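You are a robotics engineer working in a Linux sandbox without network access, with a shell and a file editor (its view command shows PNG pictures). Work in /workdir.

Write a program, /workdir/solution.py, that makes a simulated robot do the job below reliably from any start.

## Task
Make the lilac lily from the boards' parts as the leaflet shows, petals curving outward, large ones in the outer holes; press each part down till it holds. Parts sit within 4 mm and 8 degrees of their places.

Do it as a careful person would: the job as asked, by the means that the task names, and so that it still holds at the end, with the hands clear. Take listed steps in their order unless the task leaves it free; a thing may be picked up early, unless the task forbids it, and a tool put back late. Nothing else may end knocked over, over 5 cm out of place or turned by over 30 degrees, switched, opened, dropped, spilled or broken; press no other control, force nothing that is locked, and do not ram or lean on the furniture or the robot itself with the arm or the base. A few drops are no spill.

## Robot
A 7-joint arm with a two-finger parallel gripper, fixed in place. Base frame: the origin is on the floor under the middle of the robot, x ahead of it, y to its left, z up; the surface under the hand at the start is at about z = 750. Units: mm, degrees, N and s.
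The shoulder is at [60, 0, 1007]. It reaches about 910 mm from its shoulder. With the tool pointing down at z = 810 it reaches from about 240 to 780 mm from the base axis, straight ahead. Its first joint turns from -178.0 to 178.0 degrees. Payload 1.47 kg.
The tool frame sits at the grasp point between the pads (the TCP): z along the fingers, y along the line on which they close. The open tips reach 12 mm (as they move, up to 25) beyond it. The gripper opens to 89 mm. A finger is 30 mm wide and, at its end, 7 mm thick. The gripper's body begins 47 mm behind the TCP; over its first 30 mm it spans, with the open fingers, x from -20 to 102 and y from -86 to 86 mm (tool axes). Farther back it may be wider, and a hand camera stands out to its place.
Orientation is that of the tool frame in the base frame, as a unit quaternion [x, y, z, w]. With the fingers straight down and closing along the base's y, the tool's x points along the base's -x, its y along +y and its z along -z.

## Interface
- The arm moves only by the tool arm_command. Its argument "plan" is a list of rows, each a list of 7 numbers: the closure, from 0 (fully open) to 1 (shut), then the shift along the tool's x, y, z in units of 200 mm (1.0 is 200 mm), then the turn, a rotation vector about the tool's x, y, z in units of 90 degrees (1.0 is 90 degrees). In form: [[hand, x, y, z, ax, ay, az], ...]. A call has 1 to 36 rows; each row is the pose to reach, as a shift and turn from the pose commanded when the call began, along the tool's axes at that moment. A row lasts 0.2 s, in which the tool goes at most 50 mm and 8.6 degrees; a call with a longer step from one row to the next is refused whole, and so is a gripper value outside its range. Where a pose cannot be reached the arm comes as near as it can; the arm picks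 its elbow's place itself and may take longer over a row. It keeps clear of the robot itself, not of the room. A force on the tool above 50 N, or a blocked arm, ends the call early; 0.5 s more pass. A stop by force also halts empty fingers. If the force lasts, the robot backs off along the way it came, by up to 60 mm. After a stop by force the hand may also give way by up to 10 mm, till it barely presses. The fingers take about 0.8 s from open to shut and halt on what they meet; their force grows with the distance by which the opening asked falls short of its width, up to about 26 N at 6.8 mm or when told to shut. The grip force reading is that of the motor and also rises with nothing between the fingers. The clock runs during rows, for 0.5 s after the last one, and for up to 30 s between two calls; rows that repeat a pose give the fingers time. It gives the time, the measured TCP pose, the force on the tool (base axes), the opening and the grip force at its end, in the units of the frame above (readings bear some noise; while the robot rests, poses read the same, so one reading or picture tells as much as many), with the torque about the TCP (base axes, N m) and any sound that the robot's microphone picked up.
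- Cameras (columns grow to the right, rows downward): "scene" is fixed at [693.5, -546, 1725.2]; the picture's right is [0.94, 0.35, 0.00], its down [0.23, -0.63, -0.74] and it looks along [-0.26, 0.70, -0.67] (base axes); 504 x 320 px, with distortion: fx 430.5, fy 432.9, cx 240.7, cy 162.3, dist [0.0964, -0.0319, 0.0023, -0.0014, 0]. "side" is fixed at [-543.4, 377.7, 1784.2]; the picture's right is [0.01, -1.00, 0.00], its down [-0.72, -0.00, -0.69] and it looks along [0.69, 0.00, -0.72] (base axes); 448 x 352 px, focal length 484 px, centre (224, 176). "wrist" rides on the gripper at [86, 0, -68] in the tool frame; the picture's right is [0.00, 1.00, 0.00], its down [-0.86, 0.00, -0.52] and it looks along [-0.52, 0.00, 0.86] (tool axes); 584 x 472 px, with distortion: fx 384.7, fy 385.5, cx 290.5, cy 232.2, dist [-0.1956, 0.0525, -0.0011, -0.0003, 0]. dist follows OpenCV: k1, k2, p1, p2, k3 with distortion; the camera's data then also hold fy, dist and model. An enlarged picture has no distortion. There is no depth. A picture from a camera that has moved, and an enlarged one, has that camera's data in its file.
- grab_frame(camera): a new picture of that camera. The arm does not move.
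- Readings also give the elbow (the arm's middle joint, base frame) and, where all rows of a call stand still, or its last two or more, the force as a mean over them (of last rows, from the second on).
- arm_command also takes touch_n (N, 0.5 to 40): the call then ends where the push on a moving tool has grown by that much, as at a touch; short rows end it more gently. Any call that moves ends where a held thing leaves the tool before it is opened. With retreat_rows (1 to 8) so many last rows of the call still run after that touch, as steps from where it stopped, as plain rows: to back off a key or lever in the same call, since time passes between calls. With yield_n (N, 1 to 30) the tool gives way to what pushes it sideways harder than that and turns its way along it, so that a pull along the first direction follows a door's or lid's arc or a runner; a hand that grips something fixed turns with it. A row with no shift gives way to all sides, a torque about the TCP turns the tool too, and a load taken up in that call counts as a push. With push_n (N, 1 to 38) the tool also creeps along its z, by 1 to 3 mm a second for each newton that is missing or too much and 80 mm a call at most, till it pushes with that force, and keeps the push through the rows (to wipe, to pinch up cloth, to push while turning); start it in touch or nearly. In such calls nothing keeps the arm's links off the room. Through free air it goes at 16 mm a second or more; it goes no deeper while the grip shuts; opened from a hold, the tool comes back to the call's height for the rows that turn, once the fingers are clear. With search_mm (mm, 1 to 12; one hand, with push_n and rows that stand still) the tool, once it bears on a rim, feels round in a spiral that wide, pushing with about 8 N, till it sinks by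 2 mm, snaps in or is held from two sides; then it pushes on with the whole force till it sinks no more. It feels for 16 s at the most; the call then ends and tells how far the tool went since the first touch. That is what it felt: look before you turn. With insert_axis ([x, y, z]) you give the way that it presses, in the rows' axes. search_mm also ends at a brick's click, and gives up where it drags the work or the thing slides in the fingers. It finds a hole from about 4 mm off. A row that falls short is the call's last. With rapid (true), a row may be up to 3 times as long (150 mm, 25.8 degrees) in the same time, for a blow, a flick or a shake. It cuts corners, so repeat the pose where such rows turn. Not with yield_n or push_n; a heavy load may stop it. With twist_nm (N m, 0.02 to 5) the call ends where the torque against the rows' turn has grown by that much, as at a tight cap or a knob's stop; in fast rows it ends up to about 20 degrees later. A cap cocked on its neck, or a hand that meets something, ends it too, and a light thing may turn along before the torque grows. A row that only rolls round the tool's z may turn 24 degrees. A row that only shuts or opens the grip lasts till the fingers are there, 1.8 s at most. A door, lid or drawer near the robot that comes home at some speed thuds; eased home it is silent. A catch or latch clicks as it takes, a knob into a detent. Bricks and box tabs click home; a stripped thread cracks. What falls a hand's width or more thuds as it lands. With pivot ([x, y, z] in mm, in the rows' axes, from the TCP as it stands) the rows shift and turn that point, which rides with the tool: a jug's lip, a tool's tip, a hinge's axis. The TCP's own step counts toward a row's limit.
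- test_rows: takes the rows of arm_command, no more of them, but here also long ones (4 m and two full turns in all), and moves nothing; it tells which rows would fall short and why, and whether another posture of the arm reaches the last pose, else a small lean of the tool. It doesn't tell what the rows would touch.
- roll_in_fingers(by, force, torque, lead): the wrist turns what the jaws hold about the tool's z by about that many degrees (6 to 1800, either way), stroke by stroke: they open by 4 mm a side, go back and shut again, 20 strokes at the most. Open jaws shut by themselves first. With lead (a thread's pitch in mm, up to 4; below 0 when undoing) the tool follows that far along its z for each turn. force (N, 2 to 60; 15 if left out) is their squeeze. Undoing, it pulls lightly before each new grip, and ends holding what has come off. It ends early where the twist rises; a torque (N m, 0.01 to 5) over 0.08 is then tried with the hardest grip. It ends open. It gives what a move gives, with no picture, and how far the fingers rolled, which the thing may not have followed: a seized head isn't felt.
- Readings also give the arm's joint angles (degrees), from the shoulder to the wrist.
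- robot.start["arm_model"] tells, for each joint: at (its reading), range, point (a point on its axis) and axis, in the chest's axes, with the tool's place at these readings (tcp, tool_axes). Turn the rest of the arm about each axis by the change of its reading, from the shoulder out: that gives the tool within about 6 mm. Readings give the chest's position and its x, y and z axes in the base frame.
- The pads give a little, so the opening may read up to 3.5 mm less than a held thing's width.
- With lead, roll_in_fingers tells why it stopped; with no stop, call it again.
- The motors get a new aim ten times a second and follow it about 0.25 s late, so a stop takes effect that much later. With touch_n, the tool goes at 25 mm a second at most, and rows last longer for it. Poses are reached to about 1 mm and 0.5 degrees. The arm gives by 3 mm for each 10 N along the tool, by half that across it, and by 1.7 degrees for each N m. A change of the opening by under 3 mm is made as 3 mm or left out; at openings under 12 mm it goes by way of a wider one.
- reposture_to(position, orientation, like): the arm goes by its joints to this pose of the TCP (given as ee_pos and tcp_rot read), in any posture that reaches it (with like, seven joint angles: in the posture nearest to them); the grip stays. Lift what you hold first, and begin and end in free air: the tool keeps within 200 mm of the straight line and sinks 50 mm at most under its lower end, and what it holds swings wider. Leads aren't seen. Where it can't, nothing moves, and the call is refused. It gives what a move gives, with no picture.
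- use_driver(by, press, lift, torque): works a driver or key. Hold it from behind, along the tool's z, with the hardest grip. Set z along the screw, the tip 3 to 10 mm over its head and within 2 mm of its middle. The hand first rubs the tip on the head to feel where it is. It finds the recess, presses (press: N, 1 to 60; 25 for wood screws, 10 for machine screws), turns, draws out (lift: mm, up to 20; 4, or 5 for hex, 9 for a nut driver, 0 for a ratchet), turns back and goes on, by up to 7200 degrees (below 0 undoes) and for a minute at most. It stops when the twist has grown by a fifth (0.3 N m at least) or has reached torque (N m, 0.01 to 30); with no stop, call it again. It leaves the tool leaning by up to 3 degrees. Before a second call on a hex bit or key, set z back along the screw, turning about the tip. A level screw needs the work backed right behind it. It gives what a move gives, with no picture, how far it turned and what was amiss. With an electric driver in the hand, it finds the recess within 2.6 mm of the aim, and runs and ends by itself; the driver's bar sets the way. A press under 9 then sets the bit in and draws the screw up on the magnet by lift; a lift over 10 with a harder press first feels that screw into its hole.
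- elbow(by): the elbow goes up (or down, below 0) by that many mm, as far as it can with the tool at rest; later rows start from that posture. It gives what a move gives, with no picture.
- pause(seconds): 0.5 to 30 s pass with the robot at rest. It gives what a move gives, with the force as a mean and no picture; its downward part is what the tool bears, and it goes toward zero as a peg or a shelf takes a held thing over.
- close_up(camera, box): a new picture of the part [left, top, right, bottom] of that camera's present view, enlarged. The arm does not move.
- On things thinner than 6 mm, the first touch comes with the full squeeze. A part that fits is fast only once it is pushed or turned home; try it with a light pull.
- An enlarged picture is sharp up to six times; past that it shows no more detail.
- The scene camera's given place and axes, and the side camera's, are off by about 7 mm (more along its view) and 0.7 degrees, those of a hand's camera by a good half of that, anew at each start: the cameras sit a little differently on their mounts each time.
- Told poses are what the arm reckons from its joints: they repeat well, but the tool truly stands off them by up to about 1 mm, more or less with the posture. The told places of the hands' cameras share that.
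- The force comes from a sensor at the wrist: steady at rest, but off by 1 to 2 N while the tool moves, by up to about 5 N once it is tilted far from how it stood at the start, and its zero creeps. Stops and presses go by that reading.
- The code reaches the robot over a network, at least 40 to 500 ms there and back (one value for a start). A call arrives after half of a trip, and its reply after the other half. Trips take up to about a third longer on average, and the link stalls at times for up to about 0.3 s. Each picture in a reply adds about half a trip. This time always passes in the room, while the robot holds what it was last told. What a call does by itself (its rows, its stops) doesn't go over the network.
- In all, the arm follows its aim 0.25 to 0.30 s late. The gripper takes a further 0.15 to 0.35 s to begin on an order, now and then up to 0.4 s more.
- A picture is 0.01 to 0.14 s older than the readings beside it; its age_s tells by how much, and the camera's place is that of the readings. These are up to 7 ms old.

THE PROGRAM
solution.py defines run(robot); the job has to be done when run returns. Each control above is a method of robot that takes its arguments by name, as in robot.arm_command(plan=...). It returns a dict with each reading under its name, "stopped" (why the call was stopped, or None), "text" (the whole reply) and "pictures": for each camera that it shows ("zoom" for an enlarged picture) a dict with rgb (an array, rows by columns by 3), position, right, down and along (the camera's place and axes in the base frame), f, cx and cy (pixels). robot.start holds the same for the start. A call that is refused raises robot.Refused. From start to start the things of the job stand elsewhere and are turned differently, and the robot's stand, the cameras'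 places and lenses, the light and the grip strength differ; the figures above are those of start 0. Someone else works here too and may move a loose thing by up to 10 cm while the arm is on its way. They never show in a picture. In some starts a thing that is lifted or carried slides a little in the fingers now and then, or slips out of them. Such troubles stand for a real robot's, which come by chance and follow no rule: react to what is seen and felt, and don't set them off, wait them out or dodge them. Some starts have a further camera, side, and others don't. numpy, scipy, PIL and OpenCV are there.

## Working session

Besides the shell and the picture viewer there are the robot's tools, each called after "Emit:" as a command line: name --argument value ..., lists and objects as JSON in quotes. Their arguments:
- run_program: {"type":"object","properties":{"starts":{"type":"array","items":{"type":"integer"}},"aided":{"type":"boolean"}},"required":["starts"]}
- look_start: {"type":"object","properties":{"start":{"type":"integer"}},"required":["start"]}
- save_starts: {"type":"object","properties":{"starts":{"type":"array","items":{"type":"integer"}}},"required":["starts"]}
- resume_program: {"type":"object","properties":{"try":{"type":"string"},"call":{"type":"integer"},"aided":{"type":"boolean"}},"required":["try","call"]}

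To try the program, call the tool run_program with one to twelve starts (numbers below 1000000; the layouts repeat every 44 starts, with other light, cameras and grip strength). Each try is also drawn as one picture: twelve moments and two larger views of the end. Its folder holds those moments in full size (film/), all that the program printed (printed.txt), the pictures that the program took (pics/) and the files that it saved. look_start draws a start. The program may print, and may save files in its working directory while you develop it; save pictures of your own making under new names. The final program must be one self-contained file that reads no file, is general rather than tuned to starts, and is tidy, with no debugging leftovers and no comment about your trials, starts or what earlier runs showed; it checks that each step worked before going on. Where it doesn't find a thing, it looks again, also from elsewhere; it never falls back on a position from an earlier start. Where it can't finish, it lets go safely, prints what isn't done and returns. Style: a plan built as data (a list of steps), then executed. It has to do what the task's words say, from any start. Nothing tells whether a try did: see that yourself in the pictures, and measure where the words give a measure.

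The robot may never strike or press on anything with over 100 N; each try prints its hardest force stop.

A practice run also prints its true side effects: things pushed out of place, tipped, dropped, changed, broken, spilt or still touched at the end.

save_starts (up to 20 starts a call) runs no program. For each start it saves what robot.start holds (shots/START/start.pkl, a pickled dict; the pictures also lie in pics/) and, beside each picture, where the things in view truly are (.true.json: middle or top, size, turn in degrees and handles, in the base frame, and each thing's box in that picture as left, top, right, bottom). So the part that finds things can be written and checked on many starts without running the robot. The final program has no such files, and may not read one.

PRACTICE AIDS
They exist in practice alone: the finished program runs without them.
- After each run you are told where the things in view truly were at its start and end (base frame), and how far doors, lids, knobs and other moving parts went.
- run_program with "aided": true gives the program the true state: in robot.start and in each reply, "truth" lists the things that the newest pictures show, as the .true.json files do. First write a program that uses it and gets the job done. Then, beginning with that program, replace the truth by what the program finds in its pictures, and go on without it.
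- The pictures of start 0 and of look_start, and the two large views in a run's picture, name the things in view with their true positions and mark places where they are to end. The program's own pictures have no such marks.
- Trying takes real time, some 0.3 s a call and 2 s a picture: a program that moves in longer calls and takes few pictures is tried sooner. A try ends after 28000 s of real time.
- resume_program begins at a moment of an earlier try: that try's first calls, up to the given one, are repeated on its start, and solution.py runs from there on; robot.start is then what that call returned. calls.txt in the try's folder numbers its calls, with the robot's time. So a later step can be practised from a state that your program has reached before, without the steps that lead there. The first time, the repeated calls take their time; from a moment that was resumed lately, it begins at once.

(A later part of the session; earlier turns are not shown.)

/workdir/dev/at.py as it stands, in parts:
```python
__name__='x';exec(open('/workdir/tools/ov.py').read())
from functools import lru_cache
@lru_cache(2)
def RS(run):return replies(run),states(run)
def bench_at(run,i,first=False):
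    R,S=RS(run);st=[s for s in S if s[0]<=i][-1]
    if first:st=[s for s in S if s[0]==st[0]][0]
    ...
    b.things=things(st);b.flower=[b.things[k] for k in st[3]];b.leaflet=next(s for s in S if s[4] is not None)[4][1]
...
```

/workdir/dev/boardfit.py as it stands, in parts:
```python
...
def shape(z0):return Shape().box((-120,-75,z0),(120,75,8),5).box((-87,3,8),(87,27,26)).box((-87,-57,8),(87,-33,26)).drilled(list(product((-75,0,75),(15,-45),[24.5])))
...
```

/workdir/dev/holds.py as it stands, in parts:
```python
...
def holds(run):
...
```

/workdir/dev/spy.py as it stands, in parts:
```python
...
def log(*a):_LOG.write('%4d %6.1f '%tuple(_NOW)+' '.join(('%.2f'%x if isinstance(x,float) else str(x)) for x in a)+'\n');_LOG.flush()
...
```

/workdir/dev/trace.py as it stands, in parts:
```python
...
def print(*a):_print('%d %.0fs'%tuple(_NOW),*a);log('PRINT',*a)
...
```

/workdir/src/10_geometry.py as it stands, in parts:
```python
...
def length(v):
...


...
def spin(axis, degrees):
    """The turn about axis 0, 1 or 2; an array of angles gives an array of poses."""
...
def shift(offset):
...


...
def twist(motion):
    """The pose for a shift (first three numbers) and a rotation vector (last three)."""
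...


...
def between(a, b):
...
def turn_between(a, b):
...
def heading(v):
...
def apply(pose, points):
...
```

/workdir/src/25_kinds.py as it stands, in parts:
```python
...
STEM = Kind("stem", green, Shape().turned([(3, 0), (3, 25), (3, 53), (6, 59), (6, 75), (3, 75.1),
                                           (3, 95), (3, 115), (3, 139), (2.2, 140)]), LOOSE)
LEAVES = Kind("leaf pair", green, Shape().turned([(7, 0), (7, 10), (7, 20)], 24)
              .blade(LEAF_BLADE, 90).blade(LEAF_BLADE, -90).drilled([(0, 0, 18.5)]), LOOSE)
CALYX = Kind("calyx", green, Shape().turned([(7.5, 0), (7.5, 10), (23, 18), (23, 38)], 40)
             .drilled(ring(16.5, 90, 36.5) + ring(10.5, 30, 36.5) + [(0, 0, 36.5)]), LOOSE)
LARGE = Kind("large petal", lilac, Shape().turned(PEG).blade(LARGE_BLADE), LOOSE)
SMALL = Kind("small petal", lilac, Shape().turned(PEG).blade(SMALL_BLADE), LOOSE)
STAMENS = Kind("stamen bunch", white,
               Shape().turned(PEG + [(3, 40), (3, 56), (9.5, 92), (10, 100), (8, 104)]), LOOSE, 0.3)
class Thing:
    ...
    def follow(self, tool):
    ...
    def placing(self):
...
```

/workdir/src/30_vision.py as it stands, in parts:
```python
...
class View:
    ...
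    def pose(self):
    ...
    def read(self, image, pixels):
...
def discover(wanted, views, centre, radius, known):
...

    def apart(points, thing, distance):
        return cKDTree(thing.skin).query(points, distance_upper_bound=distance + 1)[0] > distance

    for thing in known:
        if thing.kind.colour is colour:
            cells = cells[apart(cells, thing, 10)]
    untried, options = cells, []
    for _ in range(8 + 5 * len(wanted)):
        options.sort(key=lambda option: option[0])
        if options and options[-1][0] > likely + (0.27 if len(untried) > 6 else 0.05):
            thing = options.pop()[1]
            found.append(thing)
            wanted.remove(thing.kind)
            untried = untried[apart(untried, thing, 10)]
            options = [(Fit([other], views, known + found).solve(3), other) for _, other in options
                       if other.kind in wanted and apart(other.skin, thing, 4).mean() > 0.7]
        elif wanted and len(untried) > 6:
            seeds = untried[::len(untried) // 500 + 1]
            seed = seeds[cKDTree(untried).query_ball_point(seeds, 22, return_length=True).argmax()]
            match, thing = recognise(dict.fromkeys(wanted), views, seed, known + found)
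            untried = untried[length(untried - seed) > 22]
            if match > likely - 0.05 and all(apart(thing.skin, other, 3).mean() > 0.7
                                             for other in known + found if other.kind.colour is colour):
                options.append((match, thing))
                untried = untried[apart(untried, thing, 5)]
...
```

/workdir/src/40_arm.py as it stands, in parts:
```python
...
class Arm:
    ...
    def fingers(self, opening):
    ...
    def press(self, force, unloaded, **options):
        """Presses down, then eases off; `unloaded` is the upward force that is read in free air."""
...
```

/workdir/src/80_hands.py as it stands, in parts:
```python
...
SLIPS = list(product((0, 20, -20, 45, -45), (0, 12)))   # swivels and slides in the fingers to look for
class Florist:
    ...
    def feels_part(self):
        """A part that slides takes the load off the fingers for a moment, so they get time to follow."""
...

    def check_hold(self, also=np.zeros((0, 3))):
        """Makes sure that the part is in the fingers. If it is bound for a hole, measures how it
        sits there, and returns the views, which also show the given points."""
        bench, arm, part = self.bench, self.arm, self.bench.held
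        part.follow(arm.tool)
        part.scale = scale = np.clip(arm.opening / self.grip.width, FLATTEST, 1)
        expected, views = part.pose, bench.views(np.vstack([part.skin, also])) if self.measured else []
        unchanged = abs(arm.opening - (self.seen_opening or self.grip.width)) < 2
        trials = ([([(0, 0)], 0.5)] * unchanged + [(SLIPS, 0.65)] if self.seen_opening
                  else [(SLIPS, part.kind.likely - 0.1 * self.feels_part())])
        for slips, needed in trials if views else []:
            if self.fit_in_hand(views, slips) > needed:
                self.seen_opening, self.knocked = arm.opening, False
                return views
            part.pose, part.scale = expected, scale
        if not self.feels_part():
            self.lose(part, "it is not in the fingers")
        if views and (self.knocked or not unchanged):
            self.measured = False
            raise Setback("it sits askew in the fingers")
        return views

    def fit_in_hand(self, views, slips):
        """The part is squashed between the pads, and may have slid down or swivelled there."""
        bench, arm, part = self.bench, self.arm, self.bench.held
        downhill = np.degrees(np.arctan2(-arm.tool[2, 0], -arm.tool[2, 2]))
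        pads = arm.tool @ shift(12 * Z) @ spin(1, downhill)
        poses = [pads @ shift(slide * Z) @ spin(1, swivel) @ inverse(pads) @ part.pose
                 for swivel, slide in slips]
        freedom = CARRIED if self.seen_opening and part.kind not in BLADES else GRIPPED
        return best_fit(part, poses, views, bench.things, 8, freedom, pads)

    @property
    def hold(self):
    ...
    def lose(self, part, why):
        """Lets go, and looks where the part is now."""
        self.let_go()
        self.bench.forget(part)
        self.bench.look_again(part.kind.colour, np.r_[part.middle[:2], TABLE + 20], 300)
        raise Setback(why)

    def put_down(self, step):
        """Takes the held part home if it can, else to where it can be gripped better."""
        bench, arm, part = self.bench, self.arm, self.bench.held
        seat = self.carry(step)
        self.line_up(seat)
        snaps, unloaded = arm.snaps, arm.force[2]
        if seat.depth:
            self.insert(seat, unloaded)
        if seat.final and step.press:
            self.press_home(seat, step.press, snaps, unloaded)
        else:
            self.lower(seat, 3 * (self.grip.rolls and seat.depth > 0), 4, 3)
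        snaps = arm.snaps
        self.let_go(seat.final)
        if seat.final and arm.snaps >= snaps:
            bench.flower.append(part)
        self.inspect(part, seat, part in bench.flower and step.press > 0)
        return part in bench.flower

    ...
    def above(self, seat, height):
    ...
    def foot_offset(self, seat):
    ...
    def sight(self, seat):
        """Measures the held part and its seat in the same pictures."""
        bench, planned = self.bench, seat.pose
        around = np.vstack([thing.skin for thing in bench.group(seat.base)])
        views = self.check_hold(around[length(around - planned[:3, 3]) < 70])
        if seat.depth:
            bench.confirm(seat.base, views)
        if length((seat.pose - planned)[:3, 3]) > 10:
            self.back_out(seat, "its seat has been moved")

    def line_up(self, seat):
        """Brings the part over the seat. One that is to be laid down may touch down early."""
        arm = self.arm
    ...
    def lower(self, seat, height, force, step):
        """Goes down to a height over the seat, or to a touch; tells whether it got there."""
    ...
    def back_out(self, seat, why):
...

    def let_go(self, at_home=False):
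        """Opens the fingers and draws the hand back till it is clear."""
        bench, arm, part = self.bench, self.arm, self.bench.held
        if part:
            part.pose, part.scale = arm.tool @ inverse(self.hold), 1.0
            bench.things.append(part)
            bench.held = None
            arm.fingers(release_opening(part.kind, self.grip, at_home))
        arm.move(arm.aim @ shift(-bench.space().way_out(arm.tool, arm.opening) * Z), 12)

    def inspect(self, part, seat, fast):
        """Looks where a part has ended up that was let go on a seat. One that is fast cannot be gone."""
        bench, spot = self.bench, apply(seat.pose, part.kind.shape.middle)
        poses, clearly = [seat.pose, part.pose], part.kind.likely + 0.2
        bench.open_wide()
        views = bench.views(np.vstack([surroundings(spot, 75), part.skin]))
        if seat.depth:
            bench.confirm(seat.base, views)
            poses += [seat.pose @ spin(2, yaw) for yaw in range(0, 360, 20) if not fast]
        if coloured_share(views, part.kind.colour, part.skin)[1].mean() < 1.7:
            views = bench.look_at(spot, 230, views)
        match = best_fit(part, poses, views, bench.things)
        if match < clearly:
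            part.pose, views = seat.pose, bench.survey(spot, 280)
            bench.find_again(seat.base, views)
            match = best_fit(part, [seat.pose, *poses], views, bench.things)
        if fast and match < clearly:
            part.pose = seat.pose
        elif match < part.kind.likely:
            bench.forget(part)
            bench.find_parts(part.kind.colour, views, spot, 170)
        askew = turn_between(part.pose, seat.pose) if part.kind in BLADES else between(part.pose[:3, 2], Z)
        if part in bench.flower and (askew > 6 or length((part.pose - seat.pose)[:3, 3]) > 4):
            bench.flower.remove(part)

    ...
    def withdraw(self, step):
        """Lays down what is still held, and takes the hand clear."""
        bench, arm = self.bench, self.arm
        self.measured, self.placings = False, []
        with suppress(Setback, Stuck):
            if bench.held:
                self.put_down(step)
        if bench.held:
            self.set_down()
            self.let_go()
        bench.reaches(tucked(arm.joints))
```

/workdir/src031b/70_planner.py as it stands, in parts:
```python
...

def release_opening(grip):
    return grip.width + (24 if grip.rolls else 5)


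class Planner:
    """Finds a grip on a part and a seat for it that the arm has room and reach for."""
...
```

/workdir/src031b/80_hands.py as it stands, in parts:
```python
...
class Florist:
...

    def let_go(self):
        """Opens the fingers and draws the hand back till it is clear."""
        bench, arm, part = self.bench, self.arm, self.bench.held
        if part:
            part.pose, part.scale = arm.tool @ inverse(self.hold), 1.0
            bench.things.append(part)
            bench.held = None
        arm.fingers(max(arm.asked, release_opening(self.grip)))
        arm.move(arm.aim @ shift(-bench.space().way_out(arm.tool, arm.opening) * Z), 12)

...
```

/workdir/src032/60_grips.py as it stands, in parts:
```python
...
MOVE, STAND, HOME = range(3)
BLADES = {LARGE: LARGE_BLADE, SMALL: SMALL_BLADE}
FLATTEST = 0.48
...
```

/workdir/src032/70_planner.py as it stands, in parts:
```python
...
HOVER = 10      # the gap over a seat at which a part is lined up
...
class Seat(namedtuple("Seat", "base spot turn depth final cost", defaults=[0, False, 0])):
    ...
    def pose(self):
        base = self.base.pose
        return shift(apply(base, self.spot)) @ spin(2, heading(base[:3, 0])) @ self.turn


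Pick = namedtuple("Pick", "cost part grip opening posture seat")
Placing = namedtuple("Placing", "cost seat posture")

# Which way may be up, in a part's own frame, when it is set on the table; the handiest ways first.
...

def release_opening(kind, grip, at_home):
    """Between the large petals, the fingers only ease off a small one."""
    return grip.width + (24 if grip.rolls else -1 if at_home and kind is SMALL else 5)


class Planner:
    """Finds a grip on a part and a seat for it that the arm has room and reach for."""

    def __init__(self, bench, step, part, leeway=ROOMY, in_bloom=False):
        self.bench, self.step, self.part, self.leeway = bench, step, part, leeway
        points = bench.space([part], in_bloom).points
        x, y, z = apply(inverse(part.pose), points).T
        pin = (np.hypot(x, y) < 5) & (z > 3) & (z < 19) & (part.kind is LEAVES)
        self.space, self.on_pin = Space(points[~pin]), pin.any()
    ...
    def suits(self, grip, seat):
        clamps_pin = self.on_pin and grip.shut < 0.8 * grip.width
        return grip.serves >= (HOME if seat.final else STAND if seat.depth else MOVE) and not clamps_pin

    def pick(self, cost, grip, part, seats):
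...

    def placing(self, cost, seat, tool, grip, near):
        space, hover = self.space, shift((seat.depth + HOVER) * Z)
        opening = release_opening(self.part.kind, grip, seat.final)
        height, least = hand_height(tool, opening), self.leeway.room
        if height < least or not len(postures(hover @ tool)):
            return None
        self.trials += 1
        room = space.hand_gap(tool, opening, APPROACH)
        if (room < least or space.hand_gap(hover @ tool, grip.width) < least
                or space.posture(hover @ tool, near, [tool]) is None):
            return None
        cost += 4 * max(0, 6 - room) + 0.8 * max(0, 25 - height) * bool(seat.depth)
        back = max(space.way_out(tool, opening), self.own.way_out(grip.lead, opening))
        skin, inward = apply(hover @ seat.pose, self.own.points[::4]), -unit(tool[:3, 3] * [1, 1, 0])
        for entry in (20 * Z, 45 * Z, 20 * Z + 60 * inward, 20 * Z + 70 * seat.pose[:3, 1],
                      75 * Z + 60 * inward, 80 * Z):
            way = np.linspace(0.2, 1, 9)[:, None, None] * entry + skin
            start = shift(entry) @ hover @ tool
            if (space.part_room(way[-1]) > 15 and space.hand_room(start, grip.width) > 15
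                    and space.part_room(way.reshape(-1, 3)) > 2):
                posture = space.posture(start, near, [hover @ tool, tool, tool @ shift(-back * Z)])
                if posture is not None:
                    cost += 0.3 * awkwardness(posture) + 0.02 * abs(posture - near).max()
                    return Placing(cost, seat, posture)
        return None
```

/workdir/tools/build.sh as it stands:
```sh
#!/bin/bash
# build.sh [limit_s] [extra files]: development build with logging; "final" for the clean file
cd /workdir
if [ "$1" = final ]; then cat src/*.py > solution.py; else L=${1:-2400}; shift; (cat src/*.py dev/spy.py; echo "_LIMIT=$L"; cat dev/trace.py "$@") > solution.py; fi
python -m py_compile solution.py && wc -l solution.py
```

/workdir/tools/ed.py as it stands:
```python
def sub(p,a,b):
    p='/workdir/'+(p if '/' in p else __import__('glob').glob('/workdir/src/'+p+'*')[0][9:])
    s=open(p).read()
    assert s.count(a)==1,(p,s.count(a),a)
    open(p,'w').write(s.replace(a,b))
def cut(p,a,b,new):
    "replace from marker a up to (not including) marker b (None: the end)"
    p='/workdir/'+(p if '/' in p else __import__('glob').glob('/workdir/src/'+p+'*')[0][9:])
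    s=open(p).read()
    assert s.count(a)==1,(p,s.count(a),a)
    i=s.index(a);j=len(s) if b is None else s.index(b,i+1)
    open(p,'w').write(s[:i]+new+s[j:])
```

```bash
cd /workdir && cat src/40_arm.py src/10_geometry.py
```

```text
# ---------------------------------------------------------------- free space

AMPLE = 30      # more room than this is not looked for


class Setback(Exception):
    """Something did not go as planned, and can be tried again."""


class Stuck(Exception):
    """There is no way to go on."""


def hand_height(tool, opening):
    low, high, margin = hand_boxes(opening)
    up = tool[2, :3] * [1, -np.sign(tool[2, 1]), 1]
    return (tool[2, 3] + np.minimum(low * up, high * up).sum(1) - TABLE - 2 * margin).min()


class Space:
    """Tells how much room the hand, the arm and a carried part have among given points."""

    def __init__(self, points):
        self.points, self.columns = points, points.T.copy()
        self.tree = cKDTree(points)

    def hand_gap(self, tool, opening, sweep=0, closing=False):
        """With sweep, also on the way in along the tool's z; with closing, also between the pads."""
        low, high, margin = hand_boxes(opening)
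        low[:, 2] -= sweep
        if closing:
            low[0, 1] = -high[0, 1]
        x, y, z = tool[:3, :3].T @ self.columns - (tool[:3, 3] @ tool[:3, :3])[:, None]
        y = abs(y)
        near = (z < 25 + AMPLE) & (y < 95 + AMPLE) & (abs(x) < np.where(z < -14, 120, 15) + AMPLE)
        gaps = [np.maximum(low[:, k, None] - v[near], v[near] - high[:, k, None])
                for k, v in enumerate((x, y, z))]
        return (np.maximum(np.maximum(*gaps[:2]), gaps[2]) - margin[:, None]).min(initial=AMPLE)

    def hand_room(self, tool, opening, sweep=0, closing=False):
        height = hand_height(tool, opening)
        return height if height < 0 else min(height, self.hand_gap(tool, opening, sweep, closing))

    def way_out(self, tool, opening):
        """How far the hand has to draw back to be clear."""
        return next((back for back in range(20, 110, 10) if self.hand_gap(
            tool @ shift(-back * Z), opening, closing=True) > 13), 110)

    def arm_room(self, q):
        tool, elbow, wrist = forward(q)
        centres = np.stack([tool[..., :3, 3] - back * tool[..., :3, 2] for back in (180, 245)]
                           + [wrist + t * (elbow - wrist) for t in np.linspace(0, 1, 6)], -2)
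        reach = self.tree.query(centres, distance_upper_bound=120)[0]
        radii = np.r_[52, 55, 70, 60, 70, 80, 90, 90]
        return (np.minimum(reach, centres[..., 2] - TABLE - 15) - radii).min(-1)

    def part_gap(self, points):
        return self.tree.query(points, distance_upper_bound=40)[0].min(initial=40)

    def part_room(self, points):
        return min(self.part_gap(points), points[:, 2].min() - TABLE)

    def posture(self, tool, near, then=()):
        """Good joint angles for a pose, from which straight moves reach the poses that follow."""
        options = postures(tool)
        if len(options):
            options = options[self.arm_room(options) > 12]
        cost = awkwardness(options) + 0.1 * abs(options - near).sum(1)
        for q in options[cost.argsort()[:9:4]]:
            end = q
            for goal in then:
                end = track(end, goal)
                if end is None or self.arm_room(end) < 5 or abs(end - q).max() > 50:
                    break
            else:
                return q
        return None

    def rooms(self, q, opening, load):
        """The room that arm, hand and load have, in one of the postures q after another."""
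        for tool, room in zip(forward(q)[0], self.arm_room(q)):
            yield min(room, self.hand_room(tool, opening, closing=True),
                      AMPLE if load is None else self.part_room(apply(tool, load)))

    def narrowing(self, start, end, opening, load):
        """By how much the way between two postures is tighter than it should be so far from its ends."""
        span = abs(end - start).max()
        gone = np.linspace(0, span, int(span / 2.5) + 2)
        rooms = list(takewhile(lambda room: room > 1,
                               self.rooms(np.linspace(start, end, len(gone)), opening, load)))
        if len(rooms) < len(gone) or min(rooms) < min(rooms[0], rooms[-1], 17) - 2:
            return np.inf
        return (np.minimum(rooms[0] + gone, rooms[-1] + gone[::-1]).clip(0, AMPLE) - rooms).max()

    def route(self, start, end, opening, load=None, hazard=None):
        """Postures to go through, by the shortest way that has room and is safe for a load."""
        anchors = np.unique(np.round([start, end, tucked(start), tucked(end)], 1), axis=0)
        stops = np.vstack([*map(detours, anchors)])
        stops = np.vstack([start, end, stops[[room > 12 for room in self.rooms(stops, opening, load)]]])
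        legs = abs(stops[:, None] - stops).max(-1)
        if load is not None:
            legs *= 1 + hazard(stops[:, None], stops, load.mean(0)) / 30
        queue, reached = [(0, 0, [0], True)], set()
        while queue:
            outlook, cost, way, checked = heappop(queue)
            if way[-1] in reached:
                continue
            if not checked:
                narrowing = self.narrowing(*stops[way[-2:]], opening, load)
                if narrowing < 16:
                    heappush(queue, (outlook + 5 * narrowing, cost + 5 * narrowing, way, True))
            elif way[-1] == 1:
                return list(stops[way[1:]])
            else:
                reached.add(way[-1])
                for stop, leg in enumerate(legs[way[-1]] + 25):
                    rest = abs(stops[stop] - end).max() + 25 * (stop != 1)
                    heappush(queue, (cost + leg + rest, cost + leg, way + [stop], False))
        return None


def detours(q):
    """Postures with the tool drawn back, aside, up or in from where it is, or the whole arm raised."""
    tool = forward(q)[0]
    inward = -unit(tool[:3, 3] * [1, 1, 0])
    offsets = [-80 * tool[:3, 2], *(spin(2, range(60, 360, 60))[:, :3, :3] @ inward * 80)]
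    offsets += [max(0, TABLE + height - tool[2, 3]) * Z + way * inward
                for height, way in product((0, 170, 260, 370), (0, 70, 160, -70))]
    found = [track(q, shift(offset) @ tool) for offset in np.unique(np.round(offsets), axis=0)]
    raised = (q - np.outer((7, 18), np.eye(7)[1])).clip(JOINT_LOW)
    return [tucked(q), *raised] + [other for other in found if other is not None and other is not q]


def tucked(q):
    return np.array([heading(forward(q)[0][:3, 3] - SHOULDER), 0, 0, 90, 0, 90, q[6]])


# ---------------------------------------------------------------- the arm

class Arm:
    """The robot's controls, in poses of the base frame."""

    def __init__(self, robot):
        self.robot = robot
        self.snaps = 0
        self.read(robot.start, np.eye(4))
        self.asked = self.opening

    def read(self, reply, aim):
        self.reply = reply
        self.tool = frame(Rotation.from_quat(reply["tcp_rot"]).as_matrix(), reply["ee_pos"])
        arrived = length((aim - self.tool)[:3, 3]) < 2.5 and turn_between(aim, self.tool) < 1.5
        self.aim = aim if arrived and not reply.get("stopped") else self.tool
        self.joints = np.array(reply["joint angles"], float)
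        self.force = np.array(reply["ft_force"], float)
        self.opening, self.squeeze = reply["gripper_width"], reply["gripper_force"]
        self.snaps += str(reply.get("heard")).count("snap") - str(reply.get("heard")).count("pop")

    def rows(self, motions, **options):
        closure = float(np.clip(1 - self.asked / OPEN, 0, 1))
        plan = [[closure, *(motion / [200, 200, 200, 90, 90, 90]).tolist()] for motion in motions]
        self.read(self.robot.arm_command(plan=plan, **options), self.aim @ twist(motions[-1]))
        return not self.reply["stopped"]

    def fingers(self, opening):
        if opening != self.asked:
            self.asked = opening
            self.rows(np.zeros((1, 6)))

    def move(self, goal, step=30, **options):
        """Goes straight to a pose, by so many mm a row; tells whether nothing stopped it."""
        motion = untwist(inverse(self.aim) @ goal)
        count = int(min(36, max(length(motion[:3]) / step, length(motion[3:]) / 7.5) + 1))
        return self.rows(np.outer(np.arange(1, count + 1) / count, motion), **options)

    def move_by(self, offset, step=30, **options):
        return self.move(shift(offset) @ self.aim, step, **options)

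    def press(self, force, unloaded, **options):
        """Presses down, then eases off; `unloaded` is the upward force that is read in free air."""
        self.rows(np.zeros((6, 6)), push_n=float(np.clip(force + unloaded, 1, 38)),
                  insert_axis=(-self.tool[2, :3]).tolist(), **options)
        for _ in range(4):
            if self.force[2] - unloaded > 4:
                self.move_by((self.force[2] - unloaded) / 3.2 * Z)
        self.aim = self.tool

    def swing(self, q, splits=2):
        """Goes by the joints, in halves where the whole way is too curved or is refused."""
        if abs(q - self.joints).max() < 0.5:
            return True
        tools = forward(np.linspace(self.joints, q, 15))[0]
        path, goal = tools[:, :3, 3], tools[-1]
        sag = min(path[0, 2], path[-1, 2]) - path[:, 2].min()
        bow = length(path - np.linspace(path[0], path[-1], 15)).max()
        if sag < 35 and bow < 150:
            try:
                self.read(self.robot.reposture_to(
                    position=goal[:3, 3].tolist(), like=q.tolist(),
                    orientation=Rotation.from_matrix(goal[:3, :3]).as_quat().tolist()), goal)
                return not self.reply["stopped"]
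            except self.robot.Refused:
                pass
        if not splits:
            end = track(self.joints, goal)
            return end is not None and abs(end - q).max() < 20 and self.move(goal, 45)
        return self.swing((self.joints + q) / 2, splits - 1) and self.swing(q, splits - 1)


class Camera:
    """Takes views with one of the robot's cameras."""

    def __init__(self, arm, name):
        self.arm, self.name, self.lens = arm, name, arm.robot.start["pictures"][name]
        self.fixed = name != "wrist"
        self.mount = np.eye(4)
        self.doubt = np.array((8, 8, 15, 1, 1, 1) if self.fixed else (4, 4, 6, 0.5, 0.5, 0.5))

    @property
    def told(self):
        return camera_pose(self.lens) if self.fixed else self.arm.tool @ CAMERA

    def box_around(self, points):
        lens, size = self.lens, np.array(self.lens["rgb"].shape[1::-1])
        seen = apply(inverse(self.told @ self.mount), points)
        rays = (seen[:, :2] / np.maximum(seen[:, 2:], 1)).clip(-1, 1)
        bulge = np.polyval([*lens.get("dist", [0, 0])[1::-1], 1], length(rays) ** 2)
        pixels = (rays * bulge[:, None] * lens["f"] + [lens["cx"], lens["cy"]]).clip(0, size)
        half = (np.ptp(pixels, axis=0) / 2 + (8 if self.fixed else 45)).clip(size / 12, size / 2)
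        middle = ((pixels.min(0) + pixels.max(0)) / 2).clip(half, size - half)
        return np.r_[middle - half, middle + half].astype(int).tolist()

    def view(self, points, screens=np.zeros((0, 4))):
        """A view enlarged to the points; `screens` are balls that may stand in the way."""
        arm = self.arm
        reply = arm.robot.close_up(camera=self.name, box=self.box_around(points))
        view = View(reply["pictures"]["zoom"], self.told, self.mount, points.mean(0))
        view.mark_hand(arm.tool, hand_corners(arm.opening)[:, :None if self.fixed else 4])
        if self.fixed:
            view.mark_balls(np.vstack([arm_balls(arm.joints), screens]))
        return view

"""Builds the chenille lily: stem, leaf pair, calyx, large petals, small petals, stamens.

Every thing is found by fitting its shape to the pictures of all the cameras. A part that cannot go
home in the grip that it can be picked up with is first stood up elsewhere and gripped anew.
Poses are 4 x 4 matrices in the base frame; units are mm, degrees and N.
"""
from collections import namedtuple
from contextlib import suppress
from functools import cached_property, lru_cache
from heapq import heappop, heappush
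from itertools import product, takewhile, zip_longest

import cv2
import numpy as np
from scipy.spatial import cKDTree
from scipy.spatial.transform import Rotation

# ---------------------------------------------------------------- geometry

TABLE = 750.0
X, Y, Z = np.eye(3)


def length(v):
    return np.linalg.norm(v, axis=-1)


def unit(v):
    return np.asarray(v, float) / (length(v)[..., None] + 1e-12)


def spin(axis, degrees):
    """The turn about axis 0, 1 or 2; an array of angles gives an array of poses."""
    a = np.radians(np.asarray(degrees, float))
    i, j = (axis + 1) % 3, (axis + 2) % 3
    pose = np.zeros(a.shape + (4, 4))
    pose[..., axis, axis] = pose[..., 3, 3] = 1
    pose[..., i, i] = pose[..., j, j] = np.cos(a)
    pose[..., j, i] = np.sin(a)
    pose[..., i, j] = -pose[..., j, i]
    return pose


def shift(offset):
    return frame(np.eye(3), offset)


def frame(axes, origin=(0, 0, 0)):
    pose = np.eye(4)
    pose[:3, :3], pose[:3, 3] = axes, origin
    return pose


def twist(motion):
    """The pose for a shift (first three numbers) and a rotation vector (last three)."""
    return frame(Rotation.from_rotvec(motion[3:6], degrees=True).as_matrix(), motion[:3])


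def untwist(pose):
    return np.r_[pose[:3, 3], Rotation.from_matrix(pose[:3, :3]).as_rotvec(degrees=True)]


def about(point, motion):
    return shift(point) @ motion @ shift(-np.asarray(point))


def aligning(a, b):
    """The least turn that takes direction a to direction b."""
    axis = np.cross(a, b) + 1e-9 * X
    return twist(np.r_[0, 0, 0, unit(axis) * between(a, b)])


def between(a, b):
    return np.degrees(np.arccos(np.clip((unit(a) * unit(b)).sum(-1), -1, 1)))


def turn_between(a, b):
    trace = (a[..., :3, :3] * b[..., :3, :3]).sum((-1, -2))
    return np.degrees(np.arccos(np.clip((trace - 1) / 2, -1, 1)))


def heading(v):
    return np.degrees(np.arctan2(v[..., 1], v[..., 0]))


def wrap(degrees, period=360):
    return (degrees + period / 2) % period - period / 2


def apply(pose, points):
    return np.asarray(points) @ pose[:3, :3].T + pose[:3, 3]


inverse = np.linalg.inv

# ---------------------------------------------------------------- the robot's shape

SHOULDER = np.array([60.0, 0, 1007])
UPPER_ARM = np.array([52.5, 0, 293])
FOREARM = np.array([-77.5, 0, 342.5])
HAND = np.array([-76, 0, 246.8])
JOINT_LOW = np.array([-130, -55, -100, 32, -172, -78, -172])
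JOINT_HIGH = np.array([160, 105, 100, 162, 172, 145, 172])
OPEN = 88.8
CAMERA = shift([86.5, 0, -68]) @ spin(1, -31.1) @ spin(2, 90)


def forward(q):
    """The tool's pose, the elbow and the wrist for joint angles q, or for an array of them."""
    q = np.moveaxis(np.asarray(q, float), -1, 0)
    elbow = shift(SHOULDER) @ spin(2, q[0]) @ spin(1, q[1]) @ spin(2, q[2]) @ shift(UPPER_ARM)
    wrist = elbow @ spin(1, q[3]) @ shift(FOREARM)
    tool = wrist @ spin(2, q[4]) @ spin(1, q[5]) @ shift(HAND) @ spin(2, q[6] + 180)
    return tool, elbow[..., :3, 3], wrist[..., :3, 3]


def postures(tool):
    """Joint angles that reach a pose, sampled over the last joint."""
    q7 = np.arange(-164.0, 165, 2)
    hand = tool @ spin(2, -180 - q7)
    reach = tool[:3, 3] - hand[:, :3, :3] @ HAND - SHOULDER
    bend = (length(reach) ** 2 - UPPER_ARM @ UPPER_ARM - FOREARM @ FOREARM) / (
        2 * length(UPPER_ARM) * length(FOREARM))
    q7, hand, reach, bend = (a[abs(bend) < 1] for a in (q7, hand, reach, bend))
    if not len(q7):
        return np.zeros((0, 7))
    q4 = np.degrees(np.arccos(bend)) + between(UPPER_ARM, FOREARM)
    in_forearm = spin(1, -q4)[:, :3, :3] @ UPPER_ARM + FOREARM
    in_hand = np.einsum("nji,nj->ni", hand[:, :3, :3], reach)
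    cosine = in_forearm[:, 2] / np.hypot(in_hand[:, 0], in_hand[:, 2])
    found = []
    for wrist_side in (1, -1):
        q6 = wrap(np.degrees(wrist_side * np.arccos(cosine.clip(-1, 1))
                             - np.arctan2(in_hand[:, 0], in_hand[:, 2])))
        q5 = wrap(heading(in_forearm)
                  - heading(np.einsum("nij,nj->ni", spin(1, q6)[:, :3, :3], in_hand)))
        upper = hand @ spin(1, -q6) @ spin(2, -q5) @ spin(1, -q4)
        for side in (1, -1):
            q1, q2 = heading(side * upper[:, :3, 2]), side * between(upper[:, :3, 2], Z)
            q3 = heading(side * upper[:, 2, :2] * [-1, 1])
            found.append(np.c_[q1, q2, q3, q4, q5, q6, q7][abs(cosine) < 1])
    q = np.vstack(found)
    return q[((q > JOINT_LOW) & (q < JOINT_HIGH)).all(1) & (q[:, 5] > 8)]


def awkwardness(q):
    """A cost that is low with the elbow up, the wrist bent down and the joints well inside their ranges."""
    room = np.minimum(q - JOINT_LOW, JOINT_HIGH - q)
    return (0.5 * abs(q[..., 2]) + 0.1 * abs(q[..., 4]) + 2 * (22 - q[..., 5]).clip(0, 30)
            + (18 - room).clip(0).sum(-1))


def track(q, goal):
    """The joint angles that a straight move from q to the goal ends in, or None."""
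    for _ in range(25):
        poses = forward(q + 0.01 * np.eye(8, 7, -1))[0]
        error = untwist(inverse(poses[0]) @ goal) / [17, 17, 17, 1, 1, 1]
        if length(error) < 0.03:
            return q if ((q > JOINT_LOW) & (q < JOINT_HIGH)).all() else None
        change = inverse(poses[0]) @ poses[1:] * 100
        slope = np.c_[change[:, :3, 3] / 17, np.degrees(change[:, [2, 0, 1], [1, 2, 0]])]
        step = slope @ np.linalg.solve(slope.T @ slope + 1e-4 * np.eye(6), error)
        q = q + step * min(1, 8 / abs(step).max())
    return None


def tip_depth(opening):
    return np.sqrt(55 ** 2 - (min(opening, OPEN) / 2 - 8.2) ** 2) - 30.2


def hand_boxes(opening):
    """The +y half of the hand as boxes in the tool frame, each with the room that it is given."""
    y, z = opening / 2, tip_depth(opening)
    boxes = np.array([
        [-15, y, z - 38, 15, y + 6.5, z, 0],                  # pad
        [-8, y + 6, z - 42, 8, y + 13.5, z - 7, 0],           # finger
        [-14, y + 2, z - 75, 14, y + 20, z - 40, 1],          # knuckles
        [-12, y + 2, z - 75, 12, y + 28, z - 51, 1],
        [-7, 20, z - 98, 7, 0.8 * y + 55, z - 60, 2],         # outer link
        [-26, -50, -80, 26, 50, -47, 3],                      # body
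        [-37, -52, -160, 37, 52, -80, 6],
        [-57, -22, -128, 0, 22, -80, 6],                      # plug
        [72, -17, -85, 101, 17, -57, 4],                      # camera
        [0, -17, -125, 114, 17, -76, 4]])
    return boxes[:, :3], boxes[:, 3:6], boxes[:, 6]


def hand_corners(opening):
    """The corners of the hand's boxes, by side and box; the last four of each are toward +x."""
    low, high, _ = hand_boxes(opening)
    half = np.array([list(product(*zip(a - [2, 0.5, 2], b + 2))) for a, b in zip(low, high)])
    return np.array([half, half * [1, -1, 1]])


def arm_balls(q):
    """Balls (x, y, z, radius) that cover the arm."""
    tool, elbow, wrist = forward(q)
    chain = np.c_[[apply(tool, -170 * Z), apply(tool, -245 * Z), wrist, elbow, SHOULDER, SHOULDER / 2],
                  [58, 62, 75, 105, 105, 130]]
    return np.linspace(chain[:-1], chain[1:], 10).reshape(-1, 4)
```

```bash
cd /workdir && PYTHONPATH=tools python - <<'E'
from ed import *
sub('30','''    for _ in range(8 + 5 * len(wanted)):
        options.sort(key=lambda option: option[0])
        if options and options[-1][0] > likely + (0.27 if len(untried) > 6 else 0.05):
''','''    for rounds_left in range(8 + 5 * len(wanted), -len(wanted), -1):
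        searching = rounds_left > 0 and len(untried) > 6
        options.sort(key=lambda option: option[0])
        if options and options[-1][0] > likely + (0.27 if searching else 0.05):
''')
sub('30','''        elif wanted and len(untried) > 6:''','''        elif wanted and searching:''')
E
tools/build.sh; OMP_NUM_THREADS=1 python dev/cal14.py 2>&1 | tail -60
```

```text
2140 solution.py
  from tilt 126 z 772 -> match 0.03 tilt 120 origin [874. 221. 773.] sup True
  from tilt 54 z 739 -> match 0.04 tilt 79 origin [901. 178. 753.] sup False
=> 0.03
  from tilt 87 z 755 -> match 0.02 tilt 89 origin [883. 222. 756.] sup False
  from tilt 93 z 759 -> match 0.05 tilt 90 origin [871. 163. 764.] sup True
=> 0.05
  from tilt 54 z 745 -> match 0.04 tilt 63 origin [860. 216. 755.] sup True
  from tilt 126 z 778 -> match 0.11 tilt 120 origin [897. 183. 776.] sup True
=> 0.11
  from tilt 97 z 758 -> match 0.04 tilt 114 origin [896. 180. 766.] sup False
  from tilt 83 z 751 -> match 0.03 tilt 84 origin [872. 224. 750.] sup False
=> 0.04
  from tilt 147 z 775 -> match 0.03 tilt 146 origin [895. 206. 774.] sup False
  from tilt 33 z 728 -> match 0.02 tilt 36 origin [864. 205. 728.] sup False
=> 0.03
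  from tilt 75 z 755 -> match 0.00 tilt 71 origin [512. 106. 753.] sup True
  from tilt 105 z 769 -> match 0.00 tilt 109 origin [533. 153. 772.] sup True
=> 0.00
  from tilt 101 z 770 -> match 0.00 tilt 102 origin [527. 152. 774.] sup True
  from tilt 79 z 759 -> match 0.00 tilt 79 origin [511. 101. 760.] sup True
=> 0.00
  from tilt 58 z 749 -> match 0.00 tilt 58 origin [538. 135. 747.] sup True
  from tilt 122 z 778 -> match 0.00 tilt 122 origin [503. 104. 778.] sup True
=> 0.00
  from tilt 106 z 772 -> match 0.00 tilt 99 origin [507. 104. 770.] sup True
  from tilt 74 z 756 -> match 0.00 tilt 70 origin [530. 146. 751.] sup True
=> 0.00
  from tilt 76 z 756 -> match 0.00 tilt 72 origin [452. 133. 755.] sup True
  from tilt 104 z 769 -> match 0.00 tilt 104 origin [464. 184. 768.] sup True
=> 0.00
  from tilt 78 z 756 -> match 0.00 tilt 71 origin [452. 134. 753.] sup True
  from tilt 102 z 768 -> match 0.00 tilt 102 origin [466. 183. 770.] sup True
=> 0.00
  from tilt 89 z 763 -> match 0.00 tilt 89 origin [464. 179. 761.] sup True
  from tilt 91 z 764 -> match 0.00 tilt 87 origin [438. 130. 763.] sup True
=> 0.00
  from tilt 76 z 755 -> match 0.00 tilt 74 origin [513. 106. 755.] sup True
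  from tilt 104 z 768 -> match 0.00 tilt 105 origin [534. 155. 766.] sup False
=> 0.00
  from tilt 104 z 771 -> match 0.00 tilt 105 origin [528. 152. 773.] sup True
  from tilt 76 z 758 -> match 0.00 tilt 77 origin [512.  94. 762.] sup True
=> 0.00
[[  0.4  -0.9  -0.  685.3]
 [  0.9   0.4  -0.  206.3]
 [  0.   -0.    1.  757.1]
 [  0.    0.    0.    1. ]]
  from tilt 179 z 813 -> match 0.65 tilt 2 origin [686. 206. 757.] sup True
=> 0.65
0.6465116279069767
yaw 64.02653918536035
outline 56/64 holes 28/28 scale 0.9 noise 1.28 [0.6 0.2 0.5 0.3 0.6 0.4 0.4 1.1 0.5 0.6 0.7 0.9 0.6 0.9]
outline 42/55 holes 0/28 scale 0.9 noise 1.40 [nan nan nan nan nan nan nan nan nan nan nan nan nan nan]
outline 51/57 holes 0/28 scale 0.9 noise 1.38 [nan nan nan nan nan nan nan nan nan nan nan nan nan nan]
outline 41/51 holes 2/28 scale 0.7 noise 1.47 [ nan  nan  nan  0.3  nan  nan  nan  nan  nan  nan -1.7  nan  nan  nan]
outline 35/52 holes 28/28 scale 0.7 noise 1.47 [-0.7 -1.3 -0.4 -0.7 -1.  -1.1 -0.7  0.1  0.5  1.   0.4  0.3  1.   0.5]
outline 56/64 holes 28/28 scale 0.9 noise 1.28 [0.6 0.4 0.6 0.3 0.8 0.5 0.5 1.1 0.6 0.6 0.7 0.9 0.7 0.9]
outline 42/56 holes 0/28 scale 0.9 noise 1.40 [nan nan nan nan nan nan nan nan nan nan nan nan nan nan]
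outline 51/57 holes 0/28 scale 0.9 noise 1.38 [nan nan nan nan nan nan nan nan nan nan nan nan nan nan]
outline 39/52 holes 6/28 scale 0.7 noise 1.47 [ nan  nan  0.3  0.2  nan  nan  nan  nan  nan -1.3 -1.6  nan  nan  nan]
outline 36/52 holes 28/28 scale 0.7 noise 1.47 [-0.5 -1.  -0.4 -0.5 -0.7 -1.  -0.5  0.3  0.4  0.8  0.5  0.4  0.9  0.5]
```

```bash
cd /workdir && PYTHONPATH=tools python - <<'E'
from ed import *
cut('70','def release_opening','class Planner','''def release_opening(grip):
    return grip.width + (24 if grip.rolls else 4.5)


''')
sub('70','''    def placing(self, cost, seat, tool, grip, near):
        space, hover = self.space, shift((seat.depth + HOVER) * Z)
        opening = release_opening(self.part.kind, grip, seat.final)
''','''    def placing(self, cost, seat, tool, grip, near):
        """As they let go of a small petal, the fingers may brush the large ones."""
        space, hover = self.space, shift((seat.depth + HOVER) * Z)
        opening = release_opening(grip) - 5.5 * (seat.final and self.part.kind is SMALL)
''')
sub('80','def let_go(self, at_home=False):','def let_go(self):')
sub('80','release_opening(part.kind, self.grip, at_home)','release_opening(self.grip)')
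sub('80','self.let_go(seat.final)','self.let_go()')
cut('80','    def check_hold','    def fit_in_hand','''    def check_hold(self, also=np.zeros((0, 3))):
        """Makes sure that the part is in the fingers. If it is bound for a hole, measures how it
        sits there, and returns the views, which also show the given points."""
        bench, arm, part = self.bench, self.arm, self.bench.held
        part.follow(arm.tool)
        part.scale = scale = np.clip(arm.opening / self.grip.width, FLATTEST, 1)
        expected, views = part.pose, bench.views(np.vstack([part.skin, also])) if self.grip.serves else []
        unchanged = abs(arm.opening - (self.seen_opening or self.grip.width)) < 2
        trials = ([([(0, 0)], 0.5)] * unchanged + [(SLIPS, 0.65)] if self.seen_opening
                  else [(SLIPS, part.kind.likely - 0.1 * self.feels_part())])
        for slips, needed in trials if views else []:
            if self.fit_in_hand(views, slips) > needed:
                self.seen_opening, self.knocked = arm.opening, False
                self.check_roll()
                return views
            part.pose, part.scale = expected, scale
        if not self.feels_part():
            self.lose(part, "it is not in the fingers")
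        if self.knocked or not unchanged:
            self.limit_grip(MOVE)
        return views

    def check_roll(self):
        """A petal that is held by its edges, and has rolled between the pads, gives way to a push."""
        arm, part, grip = self.arm, self.bench.held, self.grip
        if part.kind in BLADES and not grip.rolls:
            roll, share = between(arm.tool[:3, 1], (part.pose @ grip.hold)[:3, 1]), arm.opening / grip.width
            self.limit_grip(MOVE if share < 0.35 else STAND if share < 0.44 or roll > 10 else HOME)

    def limit_grip(self, use):
        self.grip = self.grip._replace(serves=min(use, self.grip.serves))

''')
E
grep -n "measured" src/*.py dev/*.py tools/*.py | head -40; cat dev/trace.py
```

```text
src/80_hands.py:14:        self.measured = self.knocked = False
src/80_hands.py:95:        bench.held, self.measured, self.lay_up = part, bool(pick.seat.depth), part.pose[2, :3]
src/80_hands.py:197:            while seats and self.placings.count(rank) < 3 and (self.measured or not seats[0].depth):
src/80_hands.py:335:        self.measured, self.placings = False, []

_NAME={'holder':'stem holder','petal board':'petal board','stem board':'stem board','stem':'taped lily','leaf pair':'leaf pair','calyx':'calyx','large petal':'large lily','small petal':'small lily','stamen bunch':'lily stamen'}
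def _err(th):
    c=th.kind.shape.corners;m=(c.min(0)+c.max(0))/2
    if th.kind.freedom is FLAT:m[2]=c[:,2].max()/2
    c=apply(th.pose,m);t=[t for t in _SPY[0].last if _NAME[th.kind.name] in t['name']]
    o='%s@%s'%(th.kind.name,np.round(th.pose[:3,3],1))
    if not t:return o+' tilt %.0f yaw %.0f'%(between(th.pose[:3,2],Z),heading(th.pose[:3,0]))
    t=min(t,key=lambda t:length(c-t['centre']))
    return o+' err%s tilt %.0f/%.0f yaw %.0f/%.0f'%(c-t['centre'],between(th.pose[:3,2],Z),t['tilt'],heading(th.pose[:3,0]),t['yaw'])
_SPY=[];_B=[]
def _state():
    b=_B[0];return [(t.kind.name,t.pose.copy(),t.tool,t.scale) for t in b.things+([b.held] if b.held else [])]
def _wrap(cls,name,after=None,before=None):
    f=getattr(cls,name)
    def g(self,*a,**k):
        if before:log('>',name,before(self,*a,**k))
        t=_time.process_time();r=f(self,*a,**k);t=_time.process_time()-t
        if after:log('<',name,after(self,r,*a,**k),'cpu %.1f'%t if t>1.5 else '')
        if _B:
            b=_B[0];_pickle.dump((_NOW[0],{c.name:c.mount.copy() for c in [b.wrist]+b.fixed},_state(),[b.things.index(t) for t in b.flower],[b.masts,b.leaflet] if name=='take_stock' else None,inverse(b.held.tool)@b.held.pose if b.held else None),_ST);_ST.flush()
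        return r
    setattr(cls,name,g)
_ST=open('states.pkl','wb')
_solve=Fit.solve
import sys as _sys
def _s(self,*a):
    r=_solve(self,*a);c=_sys._getframe(1).f_code.co_name
    if c not in('recognise','best_fit','discover','<genexpr>','<listcomp>','<lambda>'):log('    fit',c,'%.2f'%r,self.motion[:6],'sc %.2f'%self.things[0].scale,_err(self.things[-1]))
    return r
Fit.solve=_s
_bf=best_fit
def best_fit(t,*a,**k):
    r=_bf(t,*a,**k);log('    fit',_sys._getframe(1).f_code.co_name,'%.2f'%r,'sc %.2f'%t.scale,_err(t));return r
_wrap(Bench,'take_stock',lambda s,r:'%s\n      '%[untwist(c.mount) for c in [s.wrist]+s.fixed]+'\n      '.join(map(_err,s.things)))
_wrap(Bench,'look_again',lambda s,r,c,*a:'\n      '.join(_err(t) for t in s.loose_parts() if t.kind.colour is c),lambda s,*a:a[1:])
_wrap(Florist,'choose_pick',lambda s,p,*a:'%s cost %.0f/%.0f up %s hold %s z %s w %.1f open %.0f tilt %.0f'%(_err(p.part),p.cost,p.grip.cost,100*p.part.pose[2,:3],p.grip.hold[:3,3],100*p.grip.hold[:3,2],p.grip.width,p.opening,between(pick_pose(p.part,p.grip)[0][:3,2],-Z)))
_wrap(Florist,'check_hold',lambda s,r,*a:untwist(inverse(s.bench.held.tool)@s.bench.held.pose@s.grip.hold))
_wrap(Florist,'line_up',None,lambda s,seat:'%s %s final=%s up %s yaw %.0f'%(seat.base.kind.name,seat.spot,seat.final,100*seat.turn[2,:3],heading(seat.turn[:3,0])))
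_wrap(Bench,'find_again',lambda s,r,b,*a:_err(s.group(b)[0]))
_wrap(Florist,'lower',lambda s,r,seat,*a:'%s h %.1f'%(r,s.foot_offset(seat)[2]))
_wrap(Florist,'insert',lambda s,r,seat,*a:s.foot_offset(seat))
_wrap(Florist,'inspect',lambda s,r,part,seat,*a:'%s %s up %s'%(part in s.bench.flower or (not seat.final and part in s.bench.things and length((part.pose-seat.pose)[:3,3])<5),untwist(inverse(seat.pose)@part.pose),100*part.pose[2,:3]))
_wrap(Florist,'carry_out',lambda s,r,st:'======== %s %s'%(st.part.name,r))
_print=print
def print(*a):_print('%d %.0fs'%tuple(_NOW),*a);log('PRINT',*a)
_init=Bench.__init__
def _i(s,*a):_init(s,*a);_B.append(s)
Bench.__init__=_i
_run=run
def run(robot):
    _SPY.append(Spy(robot))
    try:_run(_SPY[0])
    except _Enough:print('time limit')
```

```bash
cd /workdir && PYTHONPATH=tools python - <<'E'
from ed import *
sub('70','''        return shift(apply(base, self.spot)) @ spin(2, heading(base[:3, 0])) @ self.turn
''','''        return shift(apply(base, self.spot)) @ spin(2, heading(base[:3, 0])) @ self.turn

    @property
    def demand(self):
        return HOME if self.final else STAND if self.depth else MOVE
''')
sub('70','grip.serves >= (HOME if seat.final else STAND if seat.depth else MOVE) and','grip.serves >= seat.demand and')
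sub('80','self.measured = self.knocked = False','self.knocked = False')
sub('80','''        bench.held, self.measured, self.lay_up = part, bool(pick.seat.depth), part.pose[2, :3]
''','''        bench.held, self.lay_up = part, part.pose[2, :3]
        self.limit_grip(HOME if pick.seat.depth else MOVE)
''')
sub('80',''' and (self.measured or not seats[0].depth):''',':')
sub('80','''        self.measured, self.placings = False, []
        with suppress(Setback, Stuck):
            if bench.held:
                self.put_down(step)
''','''        if bench.held:
            self.placings = []
            self.limit_grip(MOVE)
            with suppress(Setback, Stuck):
                self.put_down(step)
''')
sub('80','''        if length((seat.pose - planned)[:3, 3]) > 10:
            self.back_out(seat, "its seat has been moved")
''','''        if length((seat.pose - planned)[:3, 3]) > 10:
            self.back_out(seat, "its seat has been moved")
        if self.grip.serves < seat.demand or turn_between(self.above(seat, 0), self.arm.tool) > 25:
            self.back_out(seat, "it has turned in the fingers")
''')
sub('80','''        arm = self.arm
        if self.lower(seat, -7, 4, 3) and arm.snaps == snaps:
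            self.back_out(seat, "it met nothing to snap into")
        for more in (0, 8):
            if arm.snaps == snaps:
                arm.press(force + more, unloaded)
''','''        arm, opening = self.arm, self.arm.opening
        if self.lower(seat, -7, 4, 3) and arm.snaps == snaps:
            self.back_out(seat, "it met nothing to snap into")
        if arm.snaps == snaps:
            arm.press(force, unloaded)
        if arm.snaps == snaps and abs(self.foot_offset(seat)[2]) < 4 and abs(arm.opening - opening) < 2:
            arm.press(force + 8, unloaded)
''')
sub('80','''        if part in bench.flower and (askew > 6 or length((part.pose - seat.pose)[:3, 3]) > 4):
''','''        off = length(part.middle - apply(seat.pose, part.kind.shape.middle))
        if part in bench.flower and (askew > 6 or off > 4):
''')
E
cat > dev/rolls.py <<'E'
exec(open('/workdir/dev/holds.py').read())
import re
num=lambda s:[float(x) for x in re.findall(r'-?\d+\.?\d*',s)]
n=0
for d in sorted(glob.glob('/workdir/runs/'+sys.argv[1]+'_start*')):
    run=d.split('/')[-1];R,S=RS(run);cur=None
    for l in open(d+'/log.txt'):
        if '< choose_pick' in l:
            cur=dict(kind=l.split('choose_pick ')[1].split('@')[0],w=num(l.split(' w ')[1])[0],c=[],fin=False)
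        elif cur and '> line_up' in l:cur['fin']='final=True' in l
        elif cur and '< check_hold' in l:
            i=int(l.split()[0]);v=num(l.split('check_hold')[1])[:6]
            op=next(R[j][2]['gripper_width'] for j in range(i,0,-1) if 'gripper_width' in R[j][2])
            cur['c'].append((i,round(float(between(twist(np.array(v))[:3,1],Y))),round(op/cur['w'],2)))
        elif cur and '< inspect' in l:
            if 'petal' in cur['kind'] and cur['w']>17:
                n+=1
                if any(r>8 or s<0.45 for _,r,s in cur['c']):print(run,cur,l.split('inspect')[1][:6])
            if cur['fin']:
                v=np.array(num(l.split('inspect')[1])[:6]);k=[k for k in (STEM,LEAVES,CALYX,LARGE,SMALL,STAMENS) if k.name==cur['kind']][0]
                o=length(apply(twist(v),k.shape.middle)-k.shape.middle)
                if o>2.5:print('   OFF',run,l.split()[0],k.name,round(o,1),v)
print(n)
E
tools/build.sh; OMP_NUM_THREADS=1 python dev/rolls.py '03[012]'
```

```text
2160 solution.pyTraceback (most recent call last):
  File "/workdir/dev/rolls.py", line 1, in <module>
    exec(open('/workdir/dev/holds.py').read())
    ~~~~^^^^^^^^^^^^^^^^^^^^^^^^^^^^^^^^^^^^^^
  File "<string>", line 18, in <module>
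  File "<string>", line 4, in RS
  File "/workdir/tools/rp.py", line 4, in replies
    f=open(path(run)+'/replies.pkl','rb');o=[]
           ~~~~^^^^^
  File "/workdir/tools/rp.py", line 2, in path
    def path(run):return sorted(glob.glob(f'/workdir/runs/{run}'))[-1] if '_' in run else sorted(glob.glob(f'/workdir/runs/*_start{run}'))[-1]
                                                                                          ~~~~~~~~~~~~~~~~~~~~~~~~~~~~~~~~~~~~~~~~~~~~~~~~^^^^
IndexError: list index out of range
```

```bash
cd /workdir && sed -i "s/sys.argv\[1\]+'_start/sys.argv[1][1:]+'_start/" dev/rolls.py && OMP_NUM_THREADS=1 python dev/rolls.py 'x03[012]'
```

```text
030_start16 {'kind': 'small petal', 'w': 24.8, 'c': [(656, 0, 0.23), (659, 0, 0.23)], 'fin': False}  False
030_start29 {'kind': 'large petal', 'w': 37.3, 'c': [(169, 4, 0.46), (176, 4, 0.46), (182, 4, 0.46), (204, 4, 0.22)], 'fin': False}  False
030_start4 {'kind': 'large petal', 'w': 37.3, 'c': [(265, 12, 0.46), (272, 12, 0.46), (277, 12, 0.46)], 'fin': True}  True 
031_start11 {'kind': 'small petal', 'w': 27.1, 'c': [(458, 0, 0.47), (469, 0, 0.18)], 'fin': False}  False
031_start12 {'kind': 'small petal', 'w': 27.1, 'c': [(479, 1, 0.47), (491, 1, 0.16)], 'fin': False}  False
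031_start12 {'kind': 'small petal', 'w': 29.1, 'c': [(905, 0, 0.14), (908, 0, 0.14)], 'fin': False}  False
032_start13 {'kind': 'small petal', 'w': 22.0, 'c': [(572, 0, 0.2), (575, 0, 0.2)], 'fin': False}  False
032_start15 {'kind': 'large petal', 'w': 37.3, 'c': [(327, 3, 0.46), (334, 12, 0.44), (339, 16, 0.44), (360, 16, 0.14)], 'fin': False}  False
   OFF 032_start19 425 small petal 8.4 [ -0.4 -11.9  10.7 -12.3   6.1   4.5]
   OFF 032_start26 532 small petal 10.3 [ 2.5 -1.1 -6.4  4.8 -0.  49.1]
032_start27 {'kind': 'large petal', 'w': 37.3, 'c': [(303, 1, 0.46), (309, 8, 0.46), (314, 9, 0.46)], 'fin': True}  True 
032_start27 {'kind': 'small petal', 'w': 27.1, 'c': [(558, 4, 0.12), (565, 4, 0.12), (569, 4, 0.12), (574, 4, 0.12), (597, 4, 0.09)], 'fin': False}  False
160
```

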